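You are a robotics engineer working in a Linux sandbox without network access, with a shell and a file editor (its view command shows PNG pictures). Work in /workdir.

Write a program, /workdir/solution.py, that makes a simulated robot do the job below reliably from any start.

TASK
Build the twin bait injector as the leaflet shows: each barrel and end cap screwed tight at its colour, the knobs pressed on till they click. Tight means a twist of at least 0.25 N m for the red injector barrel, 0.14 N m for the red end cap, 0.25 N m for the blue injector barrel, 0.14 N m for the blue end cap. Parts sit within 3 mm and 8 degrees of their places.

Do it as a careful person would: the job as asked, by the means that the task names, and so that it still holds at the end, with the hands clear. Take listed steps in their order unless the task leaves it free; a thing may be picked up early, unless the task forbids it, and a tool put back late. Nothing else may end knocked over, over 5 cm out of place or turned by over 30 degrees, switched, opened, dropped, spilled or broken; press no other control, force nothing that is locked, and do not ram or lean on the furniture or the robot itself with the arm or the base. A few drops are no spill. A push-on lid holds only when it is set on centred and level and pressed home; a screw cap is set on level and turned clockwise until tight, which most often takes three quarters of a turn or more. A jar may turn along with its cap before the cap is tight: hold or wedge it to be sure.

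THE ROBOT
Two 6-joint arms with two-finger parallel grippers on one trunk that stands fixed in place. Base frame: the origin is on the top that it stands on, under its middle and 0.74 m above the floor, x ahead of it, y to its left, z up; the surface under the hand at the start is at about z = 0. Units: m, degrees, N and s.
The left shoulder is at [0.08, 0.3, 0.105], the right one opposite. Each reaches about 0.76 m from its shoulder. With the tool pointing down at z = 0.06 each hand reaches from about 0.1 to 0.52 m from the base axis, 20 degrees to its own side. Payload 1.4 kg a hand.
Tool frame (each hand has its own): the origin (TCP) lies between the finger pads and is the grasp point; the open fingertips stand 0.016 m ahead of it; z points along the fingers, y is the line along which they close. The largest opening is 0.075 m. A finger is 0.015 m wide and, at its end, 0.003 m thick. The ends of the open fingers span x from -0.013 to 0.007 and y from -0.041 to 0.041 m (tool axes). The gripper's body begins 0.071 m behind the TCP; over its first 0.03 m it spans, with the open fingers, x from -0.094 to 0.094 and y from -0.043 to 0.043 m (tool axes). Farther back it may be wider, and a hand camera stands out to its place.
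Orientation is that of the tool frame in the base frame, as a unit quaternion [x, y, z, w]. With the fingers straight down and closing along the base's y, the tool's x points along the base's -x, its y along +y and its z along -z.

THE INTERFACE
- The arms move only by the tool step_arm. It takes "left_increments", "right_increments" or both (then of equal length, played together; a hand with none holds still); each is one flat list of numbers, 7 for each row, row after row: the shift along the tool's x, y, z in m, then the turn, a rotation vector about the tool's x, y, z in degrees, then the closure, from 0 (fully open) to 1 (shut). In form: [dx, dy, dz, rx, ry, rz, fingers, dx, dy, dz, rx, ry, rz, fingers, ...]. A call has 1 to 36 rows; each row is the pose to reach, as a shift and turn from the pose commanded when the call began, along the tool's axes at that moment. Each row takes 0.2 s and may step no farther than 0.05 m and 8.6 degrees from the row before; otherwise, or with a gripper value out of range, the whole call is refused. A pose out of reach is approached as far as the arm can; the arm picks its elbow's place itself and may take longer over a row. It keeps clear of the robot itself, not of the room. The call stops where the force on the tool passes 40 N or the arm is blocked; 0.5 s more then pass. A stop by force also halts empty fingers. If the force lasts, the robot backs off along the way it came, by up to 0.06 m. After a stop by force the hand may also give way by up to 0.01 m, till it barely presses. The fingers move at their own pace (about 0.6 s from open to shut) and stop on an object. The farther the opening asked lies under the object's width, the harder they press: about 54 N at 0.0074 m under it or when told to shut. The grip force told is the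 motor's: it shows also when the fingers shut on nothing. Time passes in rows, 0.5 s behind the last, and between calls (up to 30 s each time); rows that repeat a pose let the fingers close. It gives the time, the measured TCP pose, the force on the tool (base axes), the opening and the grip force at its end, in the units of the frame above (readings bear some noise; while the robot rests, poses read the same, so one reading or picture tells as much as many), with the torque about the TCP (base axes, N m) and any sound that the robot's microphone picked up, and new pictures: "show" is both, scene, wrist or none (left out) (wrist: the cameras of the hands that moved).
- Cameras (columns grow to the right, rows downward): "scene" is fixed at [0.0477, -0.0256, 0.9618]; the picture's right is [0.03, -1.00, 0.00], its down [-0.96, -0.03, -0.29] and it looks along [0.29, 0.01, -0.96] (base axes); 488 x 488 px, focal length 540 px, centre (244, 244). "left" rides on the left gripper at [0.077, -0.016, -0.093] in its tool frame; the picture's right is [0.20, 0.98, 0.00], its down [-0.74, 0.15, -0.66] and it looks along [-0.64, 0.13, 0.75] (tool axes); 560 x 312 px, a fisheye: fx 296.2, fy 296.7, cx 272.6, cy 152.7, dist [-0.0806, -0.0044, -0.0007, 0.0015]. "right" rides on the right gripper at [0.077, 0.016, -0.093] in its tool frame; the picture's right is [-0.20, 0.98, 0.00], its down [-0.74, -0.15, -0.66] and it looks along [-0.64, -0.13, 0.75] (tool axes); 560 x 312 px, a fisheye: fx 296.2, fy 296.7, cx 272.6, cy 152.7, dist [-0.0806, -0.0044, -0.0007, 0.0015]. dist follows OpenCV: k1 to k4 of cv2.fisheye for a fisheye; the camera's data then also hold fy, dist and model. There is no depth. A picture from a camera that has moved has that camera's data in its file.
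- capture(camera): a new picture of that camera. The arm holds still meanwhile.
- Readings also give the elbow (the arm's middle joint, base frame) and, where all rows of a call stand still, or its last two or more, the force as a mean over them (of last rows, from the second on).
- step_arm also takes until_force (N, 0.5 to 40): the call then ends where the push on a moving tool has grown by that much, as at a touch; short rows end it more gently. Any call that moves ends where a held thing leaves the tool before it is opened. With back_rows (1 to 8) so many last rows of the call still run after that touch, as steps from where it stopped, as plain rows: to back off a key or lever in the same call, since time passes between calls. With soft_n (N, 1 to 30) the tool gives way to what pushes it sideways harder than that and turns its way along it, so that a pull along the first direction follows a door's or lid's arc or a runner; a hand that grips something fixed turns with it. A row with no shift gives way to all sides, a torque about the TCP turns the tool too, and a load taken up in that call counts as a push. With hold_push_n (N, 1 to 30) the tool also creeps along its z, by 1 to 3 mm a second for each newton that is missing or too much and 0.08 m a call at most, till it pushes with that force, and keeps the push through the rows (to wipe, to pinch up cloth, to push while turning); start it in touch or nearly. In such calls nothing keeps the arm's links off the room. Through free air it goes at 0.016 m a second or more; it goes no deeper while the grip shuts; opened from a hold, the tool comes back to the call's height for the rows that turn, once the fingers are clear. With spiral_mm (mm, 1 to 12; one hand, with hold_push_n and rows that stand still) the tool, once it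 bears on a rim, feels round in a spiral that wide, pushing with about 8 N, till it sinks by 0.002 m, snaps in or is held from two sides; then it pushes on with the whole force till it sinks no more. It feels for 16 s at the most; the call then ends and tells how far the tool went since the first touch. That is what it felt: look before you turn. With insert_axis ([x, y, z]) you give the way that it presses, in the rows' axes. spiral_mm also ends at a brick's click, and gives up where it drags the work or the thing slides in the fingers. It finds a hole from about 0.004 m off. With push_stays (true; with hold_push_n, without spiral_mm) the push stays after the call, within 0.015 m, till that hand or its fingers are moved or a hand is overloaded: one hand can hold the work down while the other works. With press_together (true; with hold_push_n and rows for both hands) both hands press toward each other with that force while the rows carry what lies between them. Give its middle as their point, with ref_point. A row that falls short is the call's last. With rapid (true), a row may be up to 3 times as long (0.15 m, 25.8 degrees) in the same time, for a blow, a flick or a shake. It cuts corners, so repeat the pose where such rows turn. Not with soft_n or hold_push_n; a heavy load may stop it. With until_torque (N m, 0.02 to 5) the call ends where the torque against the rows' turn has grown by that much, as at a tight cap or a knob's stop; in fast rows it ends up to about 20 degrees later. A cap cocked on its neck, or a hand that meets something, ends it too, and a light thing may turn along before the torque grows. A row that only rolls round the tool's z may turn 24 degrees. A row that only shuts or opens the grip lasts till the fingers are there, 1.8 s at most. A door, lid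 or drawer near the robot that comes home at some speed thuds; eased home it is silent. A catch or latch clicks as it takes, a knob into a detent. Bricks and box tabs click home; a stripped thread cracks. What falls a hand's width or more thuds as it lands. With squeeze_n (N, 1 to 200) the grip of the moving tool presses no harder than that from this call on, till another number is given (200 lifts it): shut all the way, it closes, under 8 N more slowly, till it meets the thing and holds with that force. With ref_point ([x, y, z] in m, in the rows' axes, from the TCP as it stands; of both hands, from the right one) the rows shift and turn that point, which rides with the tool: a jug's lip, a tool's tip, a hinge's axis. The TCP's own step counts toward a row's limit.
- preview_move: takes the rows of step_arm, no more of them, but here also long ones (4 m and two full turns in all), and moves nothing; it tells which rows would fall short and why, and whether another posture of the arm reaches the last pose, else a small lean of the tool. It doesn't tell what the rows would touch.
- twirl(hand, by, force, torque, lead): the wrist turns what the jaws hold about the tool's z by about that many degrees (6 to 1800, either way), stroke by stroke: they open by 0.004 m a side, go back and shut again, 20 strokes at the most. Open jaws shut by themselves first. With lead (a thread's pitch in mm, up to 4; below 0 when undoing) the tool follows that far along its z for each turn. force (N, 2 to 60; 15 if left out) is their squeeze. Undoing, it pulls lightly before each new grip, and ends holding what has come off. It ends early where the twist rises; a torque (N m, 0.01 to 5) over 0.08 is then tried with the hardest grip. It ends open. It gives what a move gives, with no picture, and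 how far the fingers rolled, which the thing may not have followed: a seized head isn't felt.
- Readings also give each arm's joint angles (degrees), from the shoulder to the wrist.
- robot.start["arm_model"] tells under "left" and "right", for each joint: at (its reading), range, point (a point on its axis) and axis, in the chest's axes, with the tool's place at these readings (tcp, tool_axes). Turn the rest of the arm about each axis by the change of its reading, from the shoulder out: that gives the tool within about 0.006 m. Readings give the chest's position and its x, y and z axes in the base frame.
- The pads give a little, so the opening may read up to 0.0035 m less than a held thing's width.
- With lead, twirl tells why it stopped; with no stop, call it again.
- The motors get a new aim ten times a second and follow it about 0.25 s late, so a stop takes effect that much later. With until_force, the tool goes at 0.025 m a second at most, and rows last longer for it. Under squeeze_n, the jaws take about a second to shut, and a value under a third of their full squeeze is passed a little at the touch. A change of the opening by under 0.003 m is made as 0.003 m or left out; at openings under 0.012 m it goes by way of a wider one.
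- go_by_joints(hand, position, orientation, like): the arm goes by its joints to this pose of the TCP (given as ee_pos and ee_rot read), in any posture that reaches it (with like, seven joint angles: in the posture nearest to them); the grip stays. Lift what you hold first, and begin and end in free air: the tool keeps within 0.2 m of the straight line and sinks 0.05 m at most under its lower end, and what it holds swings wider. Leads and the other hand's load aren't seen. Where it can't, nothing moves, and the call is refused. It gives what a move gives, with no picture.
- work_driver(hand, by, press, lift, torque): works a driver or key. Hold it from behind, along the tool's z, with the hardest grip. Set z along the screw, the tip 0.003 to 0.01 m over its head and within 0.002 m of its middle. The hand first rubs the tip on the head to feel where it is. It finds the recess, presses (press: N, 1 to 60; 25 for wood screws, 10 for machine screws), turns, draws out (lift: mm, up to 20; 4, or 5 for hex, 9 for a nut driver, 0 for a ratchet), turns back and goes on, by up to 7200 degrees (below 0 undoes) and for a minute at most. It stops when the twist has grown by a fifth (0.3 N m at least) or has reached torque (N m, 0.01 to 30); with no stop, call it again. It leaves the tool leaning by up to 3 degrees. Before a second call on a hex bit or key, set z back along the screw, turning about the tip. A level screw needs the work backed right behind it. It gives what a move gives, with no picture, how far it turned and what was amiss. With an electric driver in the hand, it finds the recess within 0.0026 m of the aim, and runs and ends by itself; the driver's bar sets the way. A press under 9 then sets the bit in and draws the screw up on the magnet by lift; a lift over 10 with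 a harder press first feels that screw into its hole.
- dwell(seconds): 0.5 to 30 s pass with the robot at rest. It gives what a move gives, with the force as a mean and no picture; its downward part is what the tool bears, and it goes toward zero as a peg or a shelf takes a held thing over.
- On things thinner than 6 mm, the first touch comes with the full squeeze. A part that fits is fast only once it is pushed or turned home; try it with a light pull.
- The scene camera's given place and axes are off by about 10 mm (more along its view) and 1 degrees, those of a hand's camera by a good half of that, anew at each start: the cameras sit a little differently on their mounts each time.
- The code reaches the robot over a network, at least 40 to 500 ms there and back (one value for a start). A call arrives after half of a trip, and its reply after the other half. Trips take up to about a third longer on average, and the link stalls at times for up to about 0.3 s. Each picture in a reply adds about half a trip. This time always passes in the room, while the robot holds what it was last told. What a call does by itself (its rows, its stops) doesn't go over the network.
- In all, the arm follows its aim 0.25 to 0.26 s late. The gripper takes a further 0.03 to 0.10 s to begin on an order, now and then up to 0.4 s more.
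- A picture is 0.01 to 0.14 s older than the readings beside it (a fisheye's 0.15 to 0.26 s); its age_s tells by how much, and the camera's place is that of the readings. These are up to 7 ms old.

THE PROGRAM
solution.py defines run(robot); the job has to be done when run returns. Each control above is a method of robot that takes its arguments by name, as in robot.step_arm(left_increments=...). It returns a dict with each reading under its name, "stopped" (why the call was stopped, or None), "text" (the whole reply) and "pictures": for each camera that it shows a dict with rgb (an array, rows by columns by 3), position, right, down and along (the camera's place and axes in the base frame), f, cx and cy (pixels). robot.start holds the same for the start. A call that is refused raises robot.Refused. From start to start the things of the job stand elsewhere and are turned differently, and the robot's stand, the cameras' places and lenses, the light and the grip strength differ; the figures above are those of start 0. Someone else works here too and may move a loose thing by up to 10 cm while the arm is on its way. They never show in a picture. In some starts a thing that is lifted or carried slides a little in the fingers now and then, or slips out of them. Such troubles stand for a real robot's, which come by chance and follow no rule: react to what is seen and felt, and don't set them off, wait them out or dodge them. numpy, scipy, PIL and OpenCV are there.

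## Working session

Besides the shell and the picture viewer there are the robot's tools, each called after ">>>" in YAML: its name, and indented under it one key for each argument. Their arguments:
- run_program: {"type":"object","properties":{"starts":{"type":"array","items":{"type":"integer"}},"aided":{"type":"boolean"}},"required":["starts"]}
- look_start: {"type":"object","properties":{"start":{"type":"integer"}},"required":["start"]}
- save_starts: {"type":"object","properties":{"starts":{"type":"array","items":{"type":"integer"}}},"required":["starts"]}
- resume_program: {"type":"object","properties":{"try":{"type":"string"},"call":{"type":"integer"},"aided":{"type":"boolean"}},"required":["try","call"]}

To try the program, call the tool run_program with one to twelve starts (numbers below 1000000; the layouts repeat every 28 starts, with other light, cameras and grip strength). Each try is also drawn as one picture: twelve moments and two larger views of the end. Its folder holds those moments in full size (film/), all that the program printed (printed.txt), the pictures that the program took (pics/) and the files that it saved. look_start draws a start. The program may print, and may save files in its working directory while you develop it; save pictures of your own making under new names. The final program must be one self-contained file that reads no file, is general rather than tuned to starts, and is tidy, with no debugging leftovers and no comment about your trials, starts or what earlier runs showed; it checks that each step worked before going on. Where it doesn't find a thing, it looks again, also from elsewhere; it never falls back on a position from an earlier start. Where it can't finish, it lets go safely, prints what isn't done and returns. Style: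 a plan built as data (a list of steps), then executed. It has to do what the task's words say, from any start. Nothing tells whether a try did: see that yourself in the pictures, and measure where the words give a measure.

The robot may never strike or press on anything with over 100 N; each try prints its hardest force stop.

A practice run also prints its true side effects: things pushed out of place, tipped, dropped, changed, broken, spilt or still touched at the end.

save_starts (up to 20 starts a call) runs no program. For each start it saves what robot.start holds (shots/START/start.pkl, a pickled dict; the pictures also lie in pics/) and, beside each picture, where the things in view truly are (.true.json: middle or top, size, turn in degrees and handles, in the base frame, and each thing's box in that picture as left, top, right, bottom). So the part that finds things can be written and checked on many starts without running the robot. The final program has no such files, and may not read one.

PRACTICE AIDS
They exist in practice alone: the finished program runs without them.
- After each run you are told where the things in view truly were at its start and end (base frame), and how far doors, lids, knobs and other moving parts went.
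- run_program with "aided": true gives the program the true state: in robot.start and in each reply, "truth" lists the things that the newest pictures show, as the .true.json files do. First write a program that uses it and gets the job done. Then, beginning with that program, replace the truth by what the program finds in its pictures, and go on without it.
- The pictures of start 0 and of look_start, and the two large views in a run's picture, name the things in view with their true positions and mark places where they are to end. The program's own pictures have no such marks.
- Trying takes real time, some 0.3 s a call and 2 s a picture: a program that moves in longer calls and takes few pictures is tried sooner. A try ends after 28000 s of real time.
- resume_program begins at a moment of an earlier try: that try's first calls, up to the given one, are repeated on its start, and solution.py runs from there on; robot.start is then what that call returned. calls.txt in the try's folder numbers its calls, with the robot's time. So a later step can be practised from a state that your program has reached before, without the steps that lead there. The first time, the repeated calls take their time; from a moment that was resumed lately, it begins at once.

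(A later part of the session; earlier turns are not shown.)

View /workdir/v/a.png

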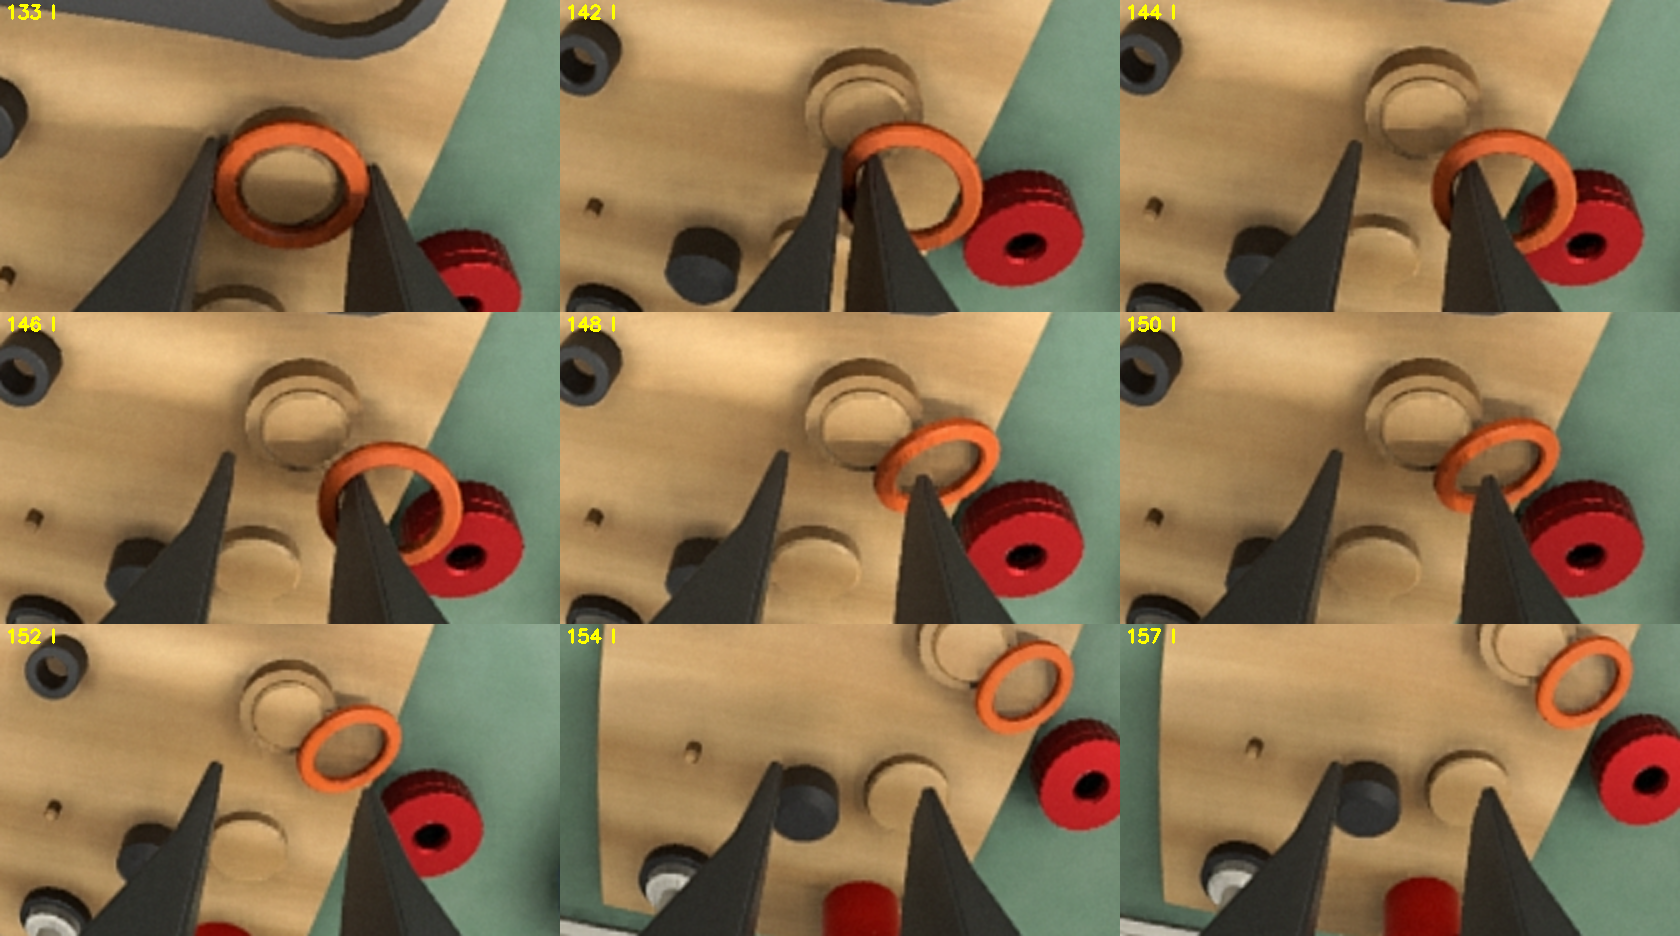

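```bash
cd /workdir; ls; wc -l src/*.py dev/*.py; cat dev/build.sh; cat dev/rec.py; cat dev/e12.py
```

```text
dev
pics
runs
shots
solution.py
src
start0
v
   175 src/a_geo.py
   186 src/b_shapes.py
   210 src/c_vision.py
   155 src/d_calib.py
   122 src/e_find.py
    57 src/f_room.py
   223 src/g_arm.py
   186 src/h_parts.py
   253 src/i_bench.py
   190 src/j_grips.py
   228 src/k_skills.py
    77 dev/blockfit.py
    34 dev/blockfit2.py
    29 dev/cal1.py
    29 dev/cover.py
    14 dev/crops.py
    30 dev/dims.py
     5 dev/dims2.py
    41 dev/e1.py
    14 dev/e10.py
    26 dev/e11.py
    18 dev/e12.py
    28 dev/e2.py
    20 dev/e3.py
    20 dev/e4.py
    43 dev/e5.py
    59 dev/e6.py
    46 dev/e7.py
    27 dev/e8.py
    11 dev/e9.py
     4 dev/ed.py
    29 dev/exp_base.py
    64 dev/fingerfit.py
    97 dev/kin0.py
    37 dev/kinfit.py
    31 dev/layouts.py
    21 dev/logwrap.py
     5 dev/mk.py
    16 dev/mont.py
    19 dev/noise.py
    38 dev/off.py
    16 dev/plot.py
    31 dev/prof.py
    59 dev/rec.py
    19 dev/stiff.py
    18 dev/tclose.py
    39 dev/tplan.py
    13 dev/tsurvey.py
    11 dev/util.py
    58 dev/vis0.py
     8 dev/vk.py
    17 dev/vpart.py
    10 dev/vs.py
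  3216 total
#!/bin/bash
# build.sh [dev files...]: src modules + the given dev files -> solution.py
cd /workdir; cat src/[a-y]_*.py "$@" > solution.py; python3 -c "import ast;ast.parse(open('solution.py').read())" && wc -l solution.py


# ---- development only: logging
import pickle, time, traceback
np.set_printoptions(precision=2, suppress=True, linewidth=200)
_logf = None
class Rec:
    def __init__(s, r): s.r, s.start, s.Refused, s.n, s.t, s.truth = r, r.start, r.Refused, 0, r.start['time'], {}
    def __getattr__(s, name):
        def call(**kw):
            o = getattr(s.r, name)(**kw); s.n += 1; s.t = o.get('time', s.t); s.last = o
            return o
        return call
REC = None; SHOTS = []
def log(*a):
    global _logf
    if _logf is None: _logf = open('log.txt', 'w')
    print('%4d %5.0f %4.0f' % (REC.n, REC.t, time.process_time()), *[np.round(x, 2) if isinstance(x, (float, np.floating)) else x for x in a], file=_logf, flush=True)
_picture = Arm.picture
def _pic(self):
    s = _picture(self); s.truth = REC.last.get('truth'); s.n = REC.n; s.tag = TAG[0]; s.raw = REC.last['pictures'][self.name]['rgb']; s.gains = self.gains; SHOTS.append(s); return s
Arm.picture = _pic
TAG = ['']
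def save_shots(bench, extra=None):
    L = []
    for s in SHOTS:
        d = {k: v for k, v in s.__dict__.items() if k not in ('rgb', 'layers', 'floors', 'shares')}; d['gains'] = bench.arms[s.name].gains; L.append(d)
    c = bench.calibration
    pickle.dump(dict(shots=L, cal=(c.state, c.covariance, c.known), fixed=[p for _, p in bench.fixed], extra=extra), open('shots.pkl', 'wb'))
import os, copyreg
def _strip(s):
    d = {k: v for k, v in s.__dict__.items() if k not in ('rgb', 'layers', 'floors', 'shares', 'mask')}; return _unstrip, (d,)
def _unstrip(d):
    s = Shot.__new__(Shot); s.__dict__.update(d); s.rgb = (s.raw * (1 if s.gains is None else s.gains)).astype(np.float32); s.layers = {}; s.floors = {}; s.mask = None; return s
def checkpoint(B, label):
    b = B.bench; c = b.calibration
    arms = {n: {k: (v.name if k == 'held' and v else v) for k, v in a.__dict__.items() if k not in ('robot', 'calibration', 'reply')} for n, a in b.arms.items()}
    parts = {n: {k: v for k, v in p.__dict__.items() if k not in ('kind', 'seat', 'home')} for n, p in b.parts.items()}
    pickle.dump(dict(cal=(c.state, c.covariance, c.known), arms=arms, parts=parts, fixed=b.fixed[-1][1], clutter=b.clutter.astype(np.float16)), open('ck_%d.pkl' % REC.n, 'wb'))
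    log('CHECKPOINT', REC.n, label)
def restore(B, run, n):
    import glob
    D = pickle.load(open(glob.glob('/workdir/runs/%s*/ck_%d.pkl' % (run, n))[0], 'rb')); b = B.bench; c = b.calibration; REC.n = n
    c.state, c.covariance, c.known = D['cal']; b.fixed = [(MAST, np.eye(4)), (LEAFLET, D['fixed'])]; b.clutter = D['clutter'].astype(np.float32)
    for k, d in D['parts'].items(): b.parts[k].__dict__.update(d)
    for k, d in D['arms'].items():
        b.arms[k].__dict__.update(d); b.arms[k].held = b.parts[d['held']] if d['held'] else None
def truth_of(name):
    return [(t['name'], t['centre'], t['tilt']) for t in SHOTS[-1].truth or [] if name in t['name'] and 'size' in t]
MOVES = []
_play = Arm.play
def _pl(self, aims, **o):
    q0, a0, t0 = self.q.copy(), self.aim.copy(), REC.t; _play(self, aims, **o)
    MOVES.append(dict(name=self.name, q0=q0, a0=a0, t0=t0, aims=np.array(aims), q=self.q.copy(), t=REC.t, n=REC.n, tag=TAG[0], F=np.array(self.reply[self.name + '_force'] + self.reply[self.name + '_ft_torque'])))
Arm.play = _pl
def save_moves(): pickle.dump(MOVES, open('moves.pkl', 'wb'))
def resumed(robot, run, n):
    global REC
    REC = Rec(robot); B = Builder(REC); restore(B, run, n); return B, B.bench
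def run(robot):
    B, b = resumed(robot, '018_start24', 122)
    def T(f, *x, **k):
        try: f(*x, **k)
        except Failure as e: log('   STOP', str(e)[25:90])
    try:
        p = b.parts['ring at red']; b.locate(p); t = plan_transfer(b, p); a = t.arm; tool = t.start @ inv(t.grip); a.opening = t.opening
        a.travel(a.joints(shift(z=35) @ tool), b.obstacles()); b.look(a); a.glide(shift(z=6) @ tool, rest=0)
        def L(*x): r = a.reply; b.look(a); log(*x, a.width, r['left_grasp_force'], untwist(inv(tool) @ a.tool)[:3], truth_of('ring')[0][1:])
        a.settle(shift(z=-2) @ tool, .8, 4); T(a.jaws, 0, 1); L('grip')
        for k in range(8):
            T(a.play, [a.q - SHOULDER * (LAG + .45)] * 3); log('up', a.width, a.reply['left_grasp_force'], untwist(inv(tool) @ a.tool)[:3])
        L('lifted'); checkpoint(B, 'ring lifted')
        for op in (25, 28.1, 31.2, 34.3):
            T(a.jaws, op); L('open', op)
        T(a.glide, shift(z=50) @ tool); L('moved'); T(a.glide, shift(30, -30, 50) @ tool); L('moved'); T(a.settle, shift(30, -30, 50) @ tool, .1, 2); L('moved')
    except Exception: log(traceback.format_exc())
    save_shots(b)
```

```bash
cd /workdir; cat src/g_arm.py
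```

```text
# ---------------------------------------------------------------- moving an arm

OPEN = 75.0
STIFFNESS = np.radians([80, 80, 80, 10, 10, 10])
LAG = np.array([0.42, 1.0, 0.92, 0.72, 0.6, 0.54])
RUN_IN = np.array([0.7, 1.3, -0.7, 0.7, -0.7, 0.7])
SWINGING = np.array([True, False, False, False, True, True])
SHOULDER = np.eye(6)[1]
FINGERTIPS = np.array([0, 0, 15.0])
HIGH_POSTURES = np.array([[0, 85, 60], [-20, 100, 60], [15, 60, 70], [-25, 90, 30], [10, 70, 30]], float)


class Arm:
    """One arm, commanded by its joint angles.

    The joints are soft and have friction, so the aim that the motors hold is tracked apart from
    the reading q, and runs ahead of the wanted path by the lag that the friction causes.
    """

    def __init__(self, robot, name, calibration):
        self.robot, self.name, self.side, self.calibration = robot, name, SIDES[name], calibration
        self.read(robot.start)
        self.aim, self.opening = self.q.copy(), OPEN
        self.trim = np.array([0.13, 0, -0.3, 0, -0.05, 0.04])
        self.held = self.grip = self.gains = None
        self.tracked = False

    def read(self, reply):
        """Takes the joint angles from a reply, sharpened by the finer readings of tool and elbow."""
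        told = {key: np.array(reply[f"{self.name}_{key}"]) for key in ("joint angles", "ee_pos", "ee_rot", "elbow")}
        q = (told["joint angles"][[0, 1, 3, 4, 5, 6]] - [0, 0, 0, 0, 90, 0]) * [-self.side, 1, 1, 1, self.side, self.side]
        tool = frame(Rotation.from_quat(told["ee_rot"]).as_matrix(), told["ee_pos"] * 1000)
        frames = chain(self.side, q + 0.01 * np.vstack([np.zeros(6), np.eye(6)]))
        misfit = np.hstack([untwist(inv(tool) @ frames[-1]) / [0.12, 0.12, 0.12, 0.06, 0.06, 0.06],
                            (frames[2][:, :3, 3] - told["elbow"] * 1000) / 0.15])
        slope = (misfit[1:] - misfit[0]) / 0.01
        self.q = q - np.linalg.solve(slope @ slope.T + np.eye(6) / 0.05 ** 2, slope @ misfit[0])
        self.width = reply[f"{self.name}_gripper_width"] * 1000
        self.reply = reply

    @property
    def tool(self):
        return self.calibration.tool(self.name, self.q, self.aim - self.q)

    def joints(self, tool):
        return self.calibration.joints(self.name, tool)

    def play(self, aims, **options):
        """Sends joint aims, a fifth of a second apart; steps that are too long are split."""
        rows, last = [], self.aim
        for aim in aims:
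            step = untwist(inv(forward(self.side, last)) @ forward(self.side, aim))
            count = int(max(norm(step[:3]) / 44, norm(step[3:]) / 8, np.abs(aim - last).max() / 12)) + 1
            rows += [last + (aim - last) * (k + 1) / count for k in range(count)]
            last = aim
        for first in range(0, len(rows), 36):
            batch = np.array(rows[first:first + 36])
            steps = untwist(inv(forward(self.side, self.aim)) @ forward(self.side, batch)) / [1000, 1000, 1000, 1, 1, 1]
            increments = np.column_stack([steps, np.full(len(batch), 1 - self.opening / OPEN)])
            self.read(self.robot.step_arm(**{f"{self.name}_increments": increments.ravel().tolist()}, **options))
            self.aim = batch[-1]
            if self.reply["stopped"]:
                self.aim, self.tracked = self.q.copy(), False
                raise Failure(f"the {self.name} arm was stopped: {self.reply['stopped']}")

    def retrack(self):
        """Makes the motors' aim known again by a short move in free air."""
        tool = forward(self.side, self.aim)
        self.read(self.robot.go_by_joints(hand=self.name, position=(tool[:3, 3] / 1000).tolist(),
                                          orientation=Rotation.from_matrix(tool[:3, :3]).as_quat().tolist()))
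        self.tracked = True

    def jaws(self, opening, squeeze=None):
        self.opening = float(np.clip(opening, 0, OPEN))
        self.play([self.aim] * 2, **({"squeeze_n": squeeze} if squeeze else {}))

    def loading(self, q, force, torque=(0, 0, 0), point=(0, 0, 8)):
        """The extra aim that makes the arm exert a torque, and a force at a point of the tool's frame."""
        q = q + self.calibration.joint_error(self.name, q, 0.0, self.calibration.state)
        point = apply(forward(self.side, q), point)
        return joint_torques(self.side, q, point, np.asarray(force, float), np.asarray(torque, float)) / STIFFNESS

    def lead(self, path):
        """The aims that drag the joints along a path against their friction."""
        aims, reached, sense = [], self.q.copy(), np.zeros(6)
        for q, ahead in zip(path, list(path[1:]) + [path[-1]]):
            moving = np.abs(ahead - reached) > 0.12
            sense = np.where(moving, np.sign(ahead - reached), sense)
            reached = np.where(moving, ahead, reached)
            aims.append(q + sense * LAG)
        return np.array(aims)

    def follow(self, path, rest=4, force=(0, 0, 0), torque=(0, 0, 0)):
        """Moves through joint readings while it exerts a force and a torque, and comes to rest."""
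        if not len(path) or not np.all(joint_room(np.array(path)) > 0):
            raise NoWay(f"out of the {self.name} arm's reach")
        aims = list(self.lead(path) + self.loading(np.array(path), force, torque))
        self.play(aims + aims[-1:] * rest)

    def line(self, tool, step=8.0):
        """Joint readings along the straight line to a tool pose, slower toward its end."""
        start = self.tool
        spin = untwist(inv(start) @ tool)[3:]
        count = int(max(norm(tool[:3, 3] - start[:3, 3]) / step, norm(spin) * 1.6 / step)) + 2
        share = np.sin(np.linspace(0, 1.35, count + 1)[1:, None]) / np.sin(1.35)
        poses = start @ twist(share * [0, 0, 0, *spin])
        poses[:, :3, 3] += share * (tool[:3, 3] - start[:3, 3])
        return self.joints(poses)

    def glide(self, tool, step=8.0, rest=4, push=0.0):
        self.follow(self.line(tool, step), rest, -push * UP)

    def arc(self, point):
        """How a point of the tool's frame moves for one degree of the shoulder alone."""
        shoulder = chain(self.side, self.q)[1]
        return np.radians(np.cross(shoulder[:3, 1], apply(self.tool, point) - shoulder[:3, 3]))

    def settle(self, tool, within, tries, above=0.0, point=FINGERTIPS):
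        """Comes to rest so far above a pose that the shoulder alone can lower a point to its place in it.

        The joints stick and slip, but end alike if each takes the same short run. That run is
        repeated, by the joints that are off, until the point is within the given distance.
        """
        goal, running = self.joints(tool) + SHOULDER * above / self.arc(point)[2], np.ones(6, bool)
        if not joint_room(np.array([goal, goal - RUN_IN])).min() > 0:
            raise NoWay(f"out of the {self.name} arm's reach")
        for _ in range(tries):
            lag = np.sign(RUN_IN) * LAG
            back, end = goal - RUN_IN - lag, goal + lag + self.trim
            rows = [np.where(SHOULDER, back, self.q), back, back, back, *np.linspace(end - RUN_IN, end, 4), *[end] * 4]
            self.play(np.where(running, rows, self.aim))
            self.trim = np.clip(self.trim + 0.4 * running * (goal - self.joints(self.tool)), -0.5, 0.5)
            error, arc = apply(self.tool, point) - apply(tool, point), self.arc(point)
            outward, across, _ = apply(rz(-self.q[0]), error - arc * error[2] / arc[2])
            log("  settle", np.array([outward, across, error[2] - above]), self.trim)
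            running = np.where(SWINGING, abs(across) > within, abs(outward) > within or abs(error[2] - above) > 1.3)
            if not running.any():
                return

    def dip(self, depth, point=FINGERTIPS):
        """Lowers a point by the shoulder alone, with the other joints braced for a light touch."""
        braced = np.where(SWINGING, self.aim, self.q + self.loading(self.q, -2.5 * UP))
        aims = [np.where(SHOULDER, self.q + LAG - share * depth / self.arc(point)[2], braced) for share in (0.3, 0.65, 1)]
        self.play(aims + aims[-1:] * 4)

    def raised(self, tool, rise):
        """The pose so much higher, leaning outward as far as the arm needs to reach it."""
        outward = rz(heading(tool[:3, 3] - [60, 300 * self.side, 0]))
        pivot = shift(*tool[:3, 3]) @ outward
        poses = shift(z=rise) @ pivot @ ry(-np.arange(0, 60, 2.0)) @ inv(pivot) @ tool
        room = joint_room(self.joints(poses))
        return poses[np.argmax(np.minimum(room, 2.5))]

    def rise(self, height, step=10.0, rest=0):
        """Goes straight up to a height of the tool, leaning outward where it has to."""
        tool = self.tool
        rises = np.linspace(0, height - tool[2, 3], int(max(height - tool[2, 3], 0) / step) + 3)[1:]
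        if rises[-1] > 1:
            path = self.joints(np.array([self.raised(tool, rise) for rise in rises]))
            self.follow(path[np.cumprod(joint_room(path) > 0) > 0], rest)

    def cloud(self, opening=None):
        """Points on the hand and on what it holds, in the tool's frame."""
        points = hand_cloud(self.side, self.width if opening is None else opening)
        return np.vstack([points, apply(self.grip, self.held.kind.skin)]) if self.held else points

    def hand(self):
        """The shapes of the hand, for what they hide from the other camera."""
        return [(BODIES[self.side], self.tool)] + fingers_at(self.tool, self.width)

    def keep_out(self):
        """The space around and above this arm that the other arm stays out of."""
        frames = chain(self.side, self.q)
        return [(shape, shift(z=500) @ frames[link]) for link, shape in KEEP_OUT.items()]

    def room(self, q, cloud, obstacles, headroom):
        """The sideways room of hand and arm at each of these joint readings."""
        hand = obstacles.clearance(apply(self.calibration.tool(self.name, q), cloud), headroom)
        return np.minimum(hand, obstacles.clearance(link_cloud(self.side, q), 10))

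    def route(self, goal, obstacles):
        """Joint readings that lead to the goal through free air, by way of raised postures if need be."""
        def high(q, posture, share):
            return q + share * (np.array([q[0], *posture, q[4] / 2, q[5]]) - q)

        cloud, ends = self.cloud(), np.array([self.q, goal])
        routes = [[]] + [[high(ends.mean(0), posture, share)] for posture in HIGH_POSTURES for share in (0.3, 0.6, 1)]
        routes += [[high(ends[0], posture, first), high(ends[1], posture, second)] for posture in HIGH_POSTURES
                   for first in (0.3, 0.6, 1) for second in (0.3, 0.6, 1)]
        paths = sorted((self.paced([ends[0], *vias, ends[1]]) for vias in routes), key=len)
        for headroom, margin in ((22, 16), (12, 11), (6, 7), (3, 4)):
            for path in paths:
                dense = np.concatenate([np.linspace(a, b, 3)[1:] for a, b in zip([self.q, *path], path)])
                places = forward(self.side, dense)[:, :3, 3]
                out = np.minimum(*(norm(places - places[k]) + 2 * norm(dense - dense[k]) for k in (0, -1)))
                care = ramp(out, 10, 70)
                room = self.room(dense, cloud, obstacles, (headroom * care)[:, None])
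                if np.all(room >= margin * care - 0.5) and np.all(joint_room(dense) > -1):
                    return path
        raise NoWay(f"no free way for the {self.name} arm")

    def paced(self, vias):
        """Rows through the via points that start and end gently."""
        fine = np.concatenate([np.linspace(a, b, 21)[1:] for a, b in zip(vias, vias[1:])])
        fine = np.vstack([vias[0], fine])
        poses = forward(self.side, fine)
        steps = untwist(inv(poses[:-1]) @ poses[1:])
        effort = np.max([norm(steps[:, :3]) / 40, norm(steps[:, 3:]) / 7.4, np.abs(np.diff(fine, axis=0)).max(1) / 10], 0)
        effort = np.concatenate([[0], np.cumsum(effort + 1e-6)])
        pace = np.ones(int(effort[-1] + 2.5))
        pace[0], pace[-2:] = 0.5, (0.6, 0.25)
        marks = np.cumsum(pace) / pace.sum() * effort[-1]
        return np.column_stack([np.interp(marks, effort, column) for column in fine.T])

    def travel(self, goal, obstacles, rest=4):
        path = self.route(goal, obstacles)
        self.follow(np.clip(path, LOWER + 0.01, UPPER - 0.01), rest)

    def picture(self):
        picture = self.robot.capture(camera=self.name)["pictures"][self.name]
        return Shot(picture, self.name, self.aim, self.width, np.ones(3) if self.gains is None else self.gains)
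```

```bash
cd /workdir; cat src/k_skills.py
```

```text
# ---------------------------------------------------------------- handling

BLOCK_WEIGHT, BLOCK_WIDTH = 11.0, 48.5
BLOCK_SKIN = skin(BLOCK.solids[:2], 8.0)
BLOCK_GRIPS = np.array([shift(17, 0, 28) @ DOWN, shift(-17, 0, 28) @ DOWN @ rz(180)])


def block_is_handy(x, y, yaw):
    return 165 < x < 300 and abs(y) < 60 and abs(abs(wrap(yaw)) - 90) < 30


def between_fingers(grip, kind):
    """The grip once the closing fingers have centred the part and squared it to their faces."""
    middle = apply(grip, kind.shape.centre)
    axis = unit(grip[:3, 2] * [1, 0, 1])
    across = np.array([0, 1 if kind.round else np.sign(grip[1, 1]), 0])
    return frame(np.transpose([np.cross(across, axis), across, axis]), middle * [1, 0, 1]) @ shift(*-kind.shape.centre)


class Builder:
    """The skills that the plan's steps call on."""

    def __init__(self, robot):
        self.robot, self.bench = robot, Bench(robot)

    def look_around(self):
        self.bench.wake()
        self.bench.survey()

    def block_moves(self):
        """Ways to carry the block to a handy place with room around it, the best first."""
        bench = self.bench
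        obstacles, start = bench.obstacles("block"), bench.calibration.pose_of("block")
        goals = np.array([(x, y, yaw) for x in range(180, 290, 15) for y in range(-45, 46, 15)
                          for yaw in (-108, -90, -72, 72, 90, 108)], float)
        poses = shift(*goals[:, :2].T) @ rz(goals[:, 2])
        room = cv2.distanceTransform((obstacles.height(GRID) < 1).astype(np.uint8), cv2.DIST_L2, 5) * CELL
        cells = ((apply(poses, BLOCK_SKIN)[..., :2] - CORNER) // CELL).astype(int)
        room = room[cells[..., 0], cells[..., 1]].min(1)
        turns = wrap(goals[:, 2] - start[2])
        merits = (np.minimum(room, 70) / 10 - np.abs(goals[:, 0] - 225) / 40 - np.abs(goals[:, 1]) / 30
                  - np.abs(np.abs(goals[:, 2]) - 90) / 30 - np.abs(turns) / 90 - (goals[:, 2] > 0))
        order = np.argsort(-merits)
        for k in order[room[order] > 12][:60]:
            for height in (24, 45, 70):
                share = np.linspace(0, 1, int(max(norm(goals[k, :2] - start[:2]) / 12, abs(turns[k]) / 5)) + 4)
                share = (1 - np.cos(np.pi * share)) / 2
                x, y, yaw = (start + np.outer(share, [*goals[k, :2] - start[:2], turns[k]])).T
                way = shift(x, y, height) @ rz(yaw)
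                if obstacles.clearance(apply(way, BLOCK_SKIN), 14).min() < 7:
                    continue
                for arm in bench.arms_for(start):
                    for grip in BLOCK_GRIPS:
                        q = arm.joints(np.concatenate([[bench.block], way, [poses[k]]]) @ grip)
                        if (joint_room(q).min() > 4 and q[:, 2].min() > 28
                                and arm.room(q, hand_cloud(arm.side, 66), obstacles, 8).min() >= 7):
                            yield arm, grip, inv(bench.block) @ way, goals[k]

    def bring_block(self):
        """Sets the block down where both arms can work on it."""
        bench, calibration = self.bench, self.bench.calibration
        while not block_is_handy(*calibration.pose_of("block")):
            arm, grip, way, goal = next(self.block_moves(), [None] * 4)
            if arm is None:
                raise NoWay("no way to move the block was found")
            log("block", arm.name, calibration.pose_of("block"), goal, way[0, 2, 3])
            bench.use(arm).opening = 66
            arm.travel(arm.joints(shift(z=60) @ bench.block @ grip), bench.obstacles())
            self.watch_block(arm)
            arm.glide(shift(z=6) @ bench.block @ grip, rest=0)
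            arm.settle(bench.block @ grip, 1.5, 2)
            arm.jaws(0, 200)
            if abs(arm.width - BLOCK_WIDTH) > 5:
                raise Failure("the block was not gripped")
            tools = bench.block @ way @ grip
            lift = shift(z=np.linspace(-way[0, 2, 3], 0, 8))
            carried = np.concatenate([lift @ tools[0], tools, lift[::-1] @ tools[-1], np.repeat(lift[:1] @ tools[-1], 4, 0)])
            bearing = np.interp(np.arange(len(carried)), [-1, 3, len(carried) - 6, len(carried) - 1], [0, 1, 1, 0])
            calibration.set_landmark("block", *goal, (6, 6, 4))
            arm.follow(arm.joints(carried), force=BLOCK_WEIGHT * np.outer(bearing, UP))
            log("  set down", untwist(inv(shift(*goal[:2]) @ rz(goal[2]) @ grip) @ arm.tool))
            arm.jaws(66)
            arm.rise(90, rest=4)
            self.watch_block(arm)

    def watch_block(self, arm):
        """Takes a picture in which the block has to be where it is thought to be."""
        shot = self.bench.look(arm)
        if shot.shares.get((shot, "block"), 0) < 0.55:
            raise Failure("the block is not where it was")
        return shot

    def take(self, part, transfer):
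        bench, kind, arm = self.bench, part.kind, self.bench.use(transfer.arm)
        tool, planned, arm.opening = transfer.start @ inv(transfer.grip), part.pose, transfer.opening
        top = apply(part.pose, kind.rim)[:, 2].max()
        arm.travel(arm.joints(arm.raised(tool, max(top + 32 - tool[2, 3], 30))), bench.obstacles())
        if not bench.confirm(part, [bench.look(arm)], (2, 2, 0.8, 1, 1, 2), (6, 3, 2, 1.5)):
            raise Failure(f"the {part.name} is not where it was")
        part.pose = kind.levelled(part.pose)
        log("take", part.name, part.score, untwist(kind.motion(planned, part.pose))[3:], part.centre - apply(planned, kind.shape.centre))
        tool = kind.motion(planned, part.pose) @ tool
        arm.glide(shift(z=6) @ tool, step=6, rest=0)
        arm.settle(tool, 1.0, 4)
        grip = between_fingers(inv(arm.tool) @ part.pose, kind)
        arm.jaws(0, HANDLING[kind.name].squeeze)
        log("  gripped", arm.width, transfer.width, untwist(inv(transfer.grip) @ grip))
        if not -5 < arm.width - transfer.width < 3:
            raise Failure(f"the {part.name} was not gripped")
        arm.held, arm.grip, part.fitted = part, grip, None
        arm.rise(arm.tool[2, 3] + 35, step=6)

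    def watch_held(self, arm, shots):
        """Measures how the held part sits in the fingers."""
        part, tool = arm.held, arm.tool
        pose, share = refit_pose(part.kind.shape, tool @ arm.grip, shots, self.bench.things(part) + arm.hand(),
                                 (1.3, 0.5, 1.3, 0.5, 2.5, 0.5), tool[:3, :3])
        log("  held", share, untwist(inv(arm.grip) @ inv(tool) @ pose))
        if share < 0.4:
            raise Failure(f"the {part.name} is not seen in the fingers")
        part.pose, arm.grip = pose, inv(tool) @ pose

    def carry(self, arm, station):
        """Brings the held part over a station; gives the pose for it there and the opening to let it go with."""
        width = arm.width + 1
        for higher in (0, 2, 4):
            raised = station.moved_to(shift(z=higher) @ station.pose)
            _, pose, opening = raised.best(arm.grip, width, raised.promise(arm.grip[None], np.array([width]))[0], 0.3)
            if pose is not None:
                hover = shift(z=station.rise - higher) @ pose @ inv(arm.grip)
                arm.travel(arm.joints(arm.raised(hover, 15)), station.obstacles, rest=0)
                arm.glide(hover, step=5)
                return pose, opening
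        raise NoWay(f"the {arm.held.name} cannot be set down with this grip")

    def let_go(self, arm, opening):
        part, part.pose = arm.held, arm.tool @ arm.grip
        arm.jaws(opening)
        arm.held = None
        arm.rise(max(arm.tool[2, 3], apply(part.pose, part.kind.rim)[:, 2].max()) + 32, step=6, rest=4)

    def set_down(self, arm, station):
        pose, opening = self.carry(arm, station)
        self.watch_held(arm, [self.bench.look(arm)])
        arm.glide(shift(z=6) @ pose @ inv(arm.grip), step=5)
        arm.glide(shift(z=-1.5) @ pose @ inv(arm.grip), step=2)
        self.let_go(arm, opening)

    def sight(self, arm, part, point=None):
        """Pictures of a part at the block from both hands, brought in line with the parts that it goes onto.

        With a point, the free hand first finds a place from which it sees that point.
        """
        bench, watcher = self.bench, self.bench.other(arm)
        guides = [bench.parts[name] for name in part.guides]
        shots = [bench.look(arm)]
        shots.append(bench.look(watcher) if point is None else bench.view(watcher, point, 190, shots, [part, *guides], 65))
        if all(shot.shares.get((shot, "block"), 0) < 0.55 for shot in shots):
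            raise Failure("the block is not where it was")
        for shot in shots if guides else ():
            fits = [fit_pose(guide.kind.shape, guide.pose, [shot], bench.things(guide) + arm.hand(),
                             (0.8, 0.8, 0.5, 0.2, 0.2, 0.1), (3, 2, 1.5), slack=0.01) for guide in guides]
            errors = [pose[:3, 3] - guide.pose[:3, 3] for guide, (pose, share) in zip(guides, fits) if share > 0.4]
            log("  guides", [share for _, share in fits], errors)
            if errors:
                shot.settle(*shift(*-np.mean(errors, 0)) @ np.array([shot.tool, shot.camera]))
        return shots

    def insert(self, arm, station):
        """Lines the held part up over its seat by sight and lowers it; where it lands on a rim, it tries again."""
        bench, part = self.bench, arm.held
        handling = HANDLING[part.kind.name]
        pose, opening = self.carry(arm, station)
        spin = inv(bench.block @ part.seat) @ pose
        drop, spin[2, 3] = spin[2, 3], 0

        def tool_at(height):
            return bench.block @ part.seat @ shift(z=height) @ spin @ inv(arm.grip)

        def height():
            return (inv(bench.block @ part.seat) @ arm.tool @ arm.grip)[2, 3]

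        self.watch_held(arm, self.sight(arm, part, apply(tool_at(handling.entry + 8) @ arm.grip, [0, 0, 0])))
        if handling.entry > handling.gate:
            arm.settle(tool_at(handling.entry), 1.5, 3, 4, arm.grip[:3, 3])
        arm.glide(tool_at(handling.gate + 8), step=4, rest=0)
        for attempt in range(10):
            arm.settle(tool_at(handling.gate), 1.0, 1, 3.5, arm.grip[:3, 3])
            self.watch_held(arm, self.sight(arm, part))
            arm.settle(tool_at(handling.gate), 0.45 * handling.play, 7, 3.5, arm.grip[:3, 3])
            arm.dip(height() - handling.gate + 5, arm.grip[:3, 3])
            log("  dipped", height() - handling.gate, untwist(inv(tool_at(height())) @ arm.tool))
            if height() < handling.gate - 2.5:
                arm.glide(tool_at(drop), step=3, push=1)
                log("  lowered", height() - drop, untwist(inv(tool_at(height())) @ arm.tool))
                return opening
            bench.calibration.loosen("block", (0.3, 0.3, 0.2))
        raise Failure(f"the {part.name} does not go into its place")

    def check_seat(self, part, arm):
        bench = self.bench
        bench.calibration.loosen("block", (0.5, 0.5, 0.3))
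        part.pose = bench.block @ part.seat
        shots = self.sight(arm, part)
        pose, share = refit_pose(part.kind.shape, part.pose, shots, bench.things(part) + arm.hand(), (0.7, 0.7, 2, 2, 2, 1))
        part.pose, part.fitted = pose, inv(bench.block) @ pose
        log("check", part.name, share, untwist(inv(part.seat) @ part.fitted))

    def fetch(self, name):
        """Gets a part into a hand in a grip that serves to fit it; gives the transfer."""
        part = self.bench.parts[name]
        for _ in range(5):
            self.bench.locate(part)
            transfer = plan_transfer(self.bench, part)
            log("plan", name, transfer.arm.name, transfer.merit, transfer.sink.watch, transfer.sink.pose[:3, 3], untwist(transfer.grip))
            self.take(part, transfer)
            if transfer.sink.watch:
                return transfer
            self.set_down(transfer.arm, transfer.sink)
        raise Failure(f"the {name} could not be turned the right way")

    def fit(self, name):
        transfer = self.fetch(name)
        self.let_go(transfer.arm, self.insert(transfer.arm, transfer.sink))
        self.check_seat(self.bench.parts[name], transfer.arm)
        self.bench.use(transfer.arm)
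```

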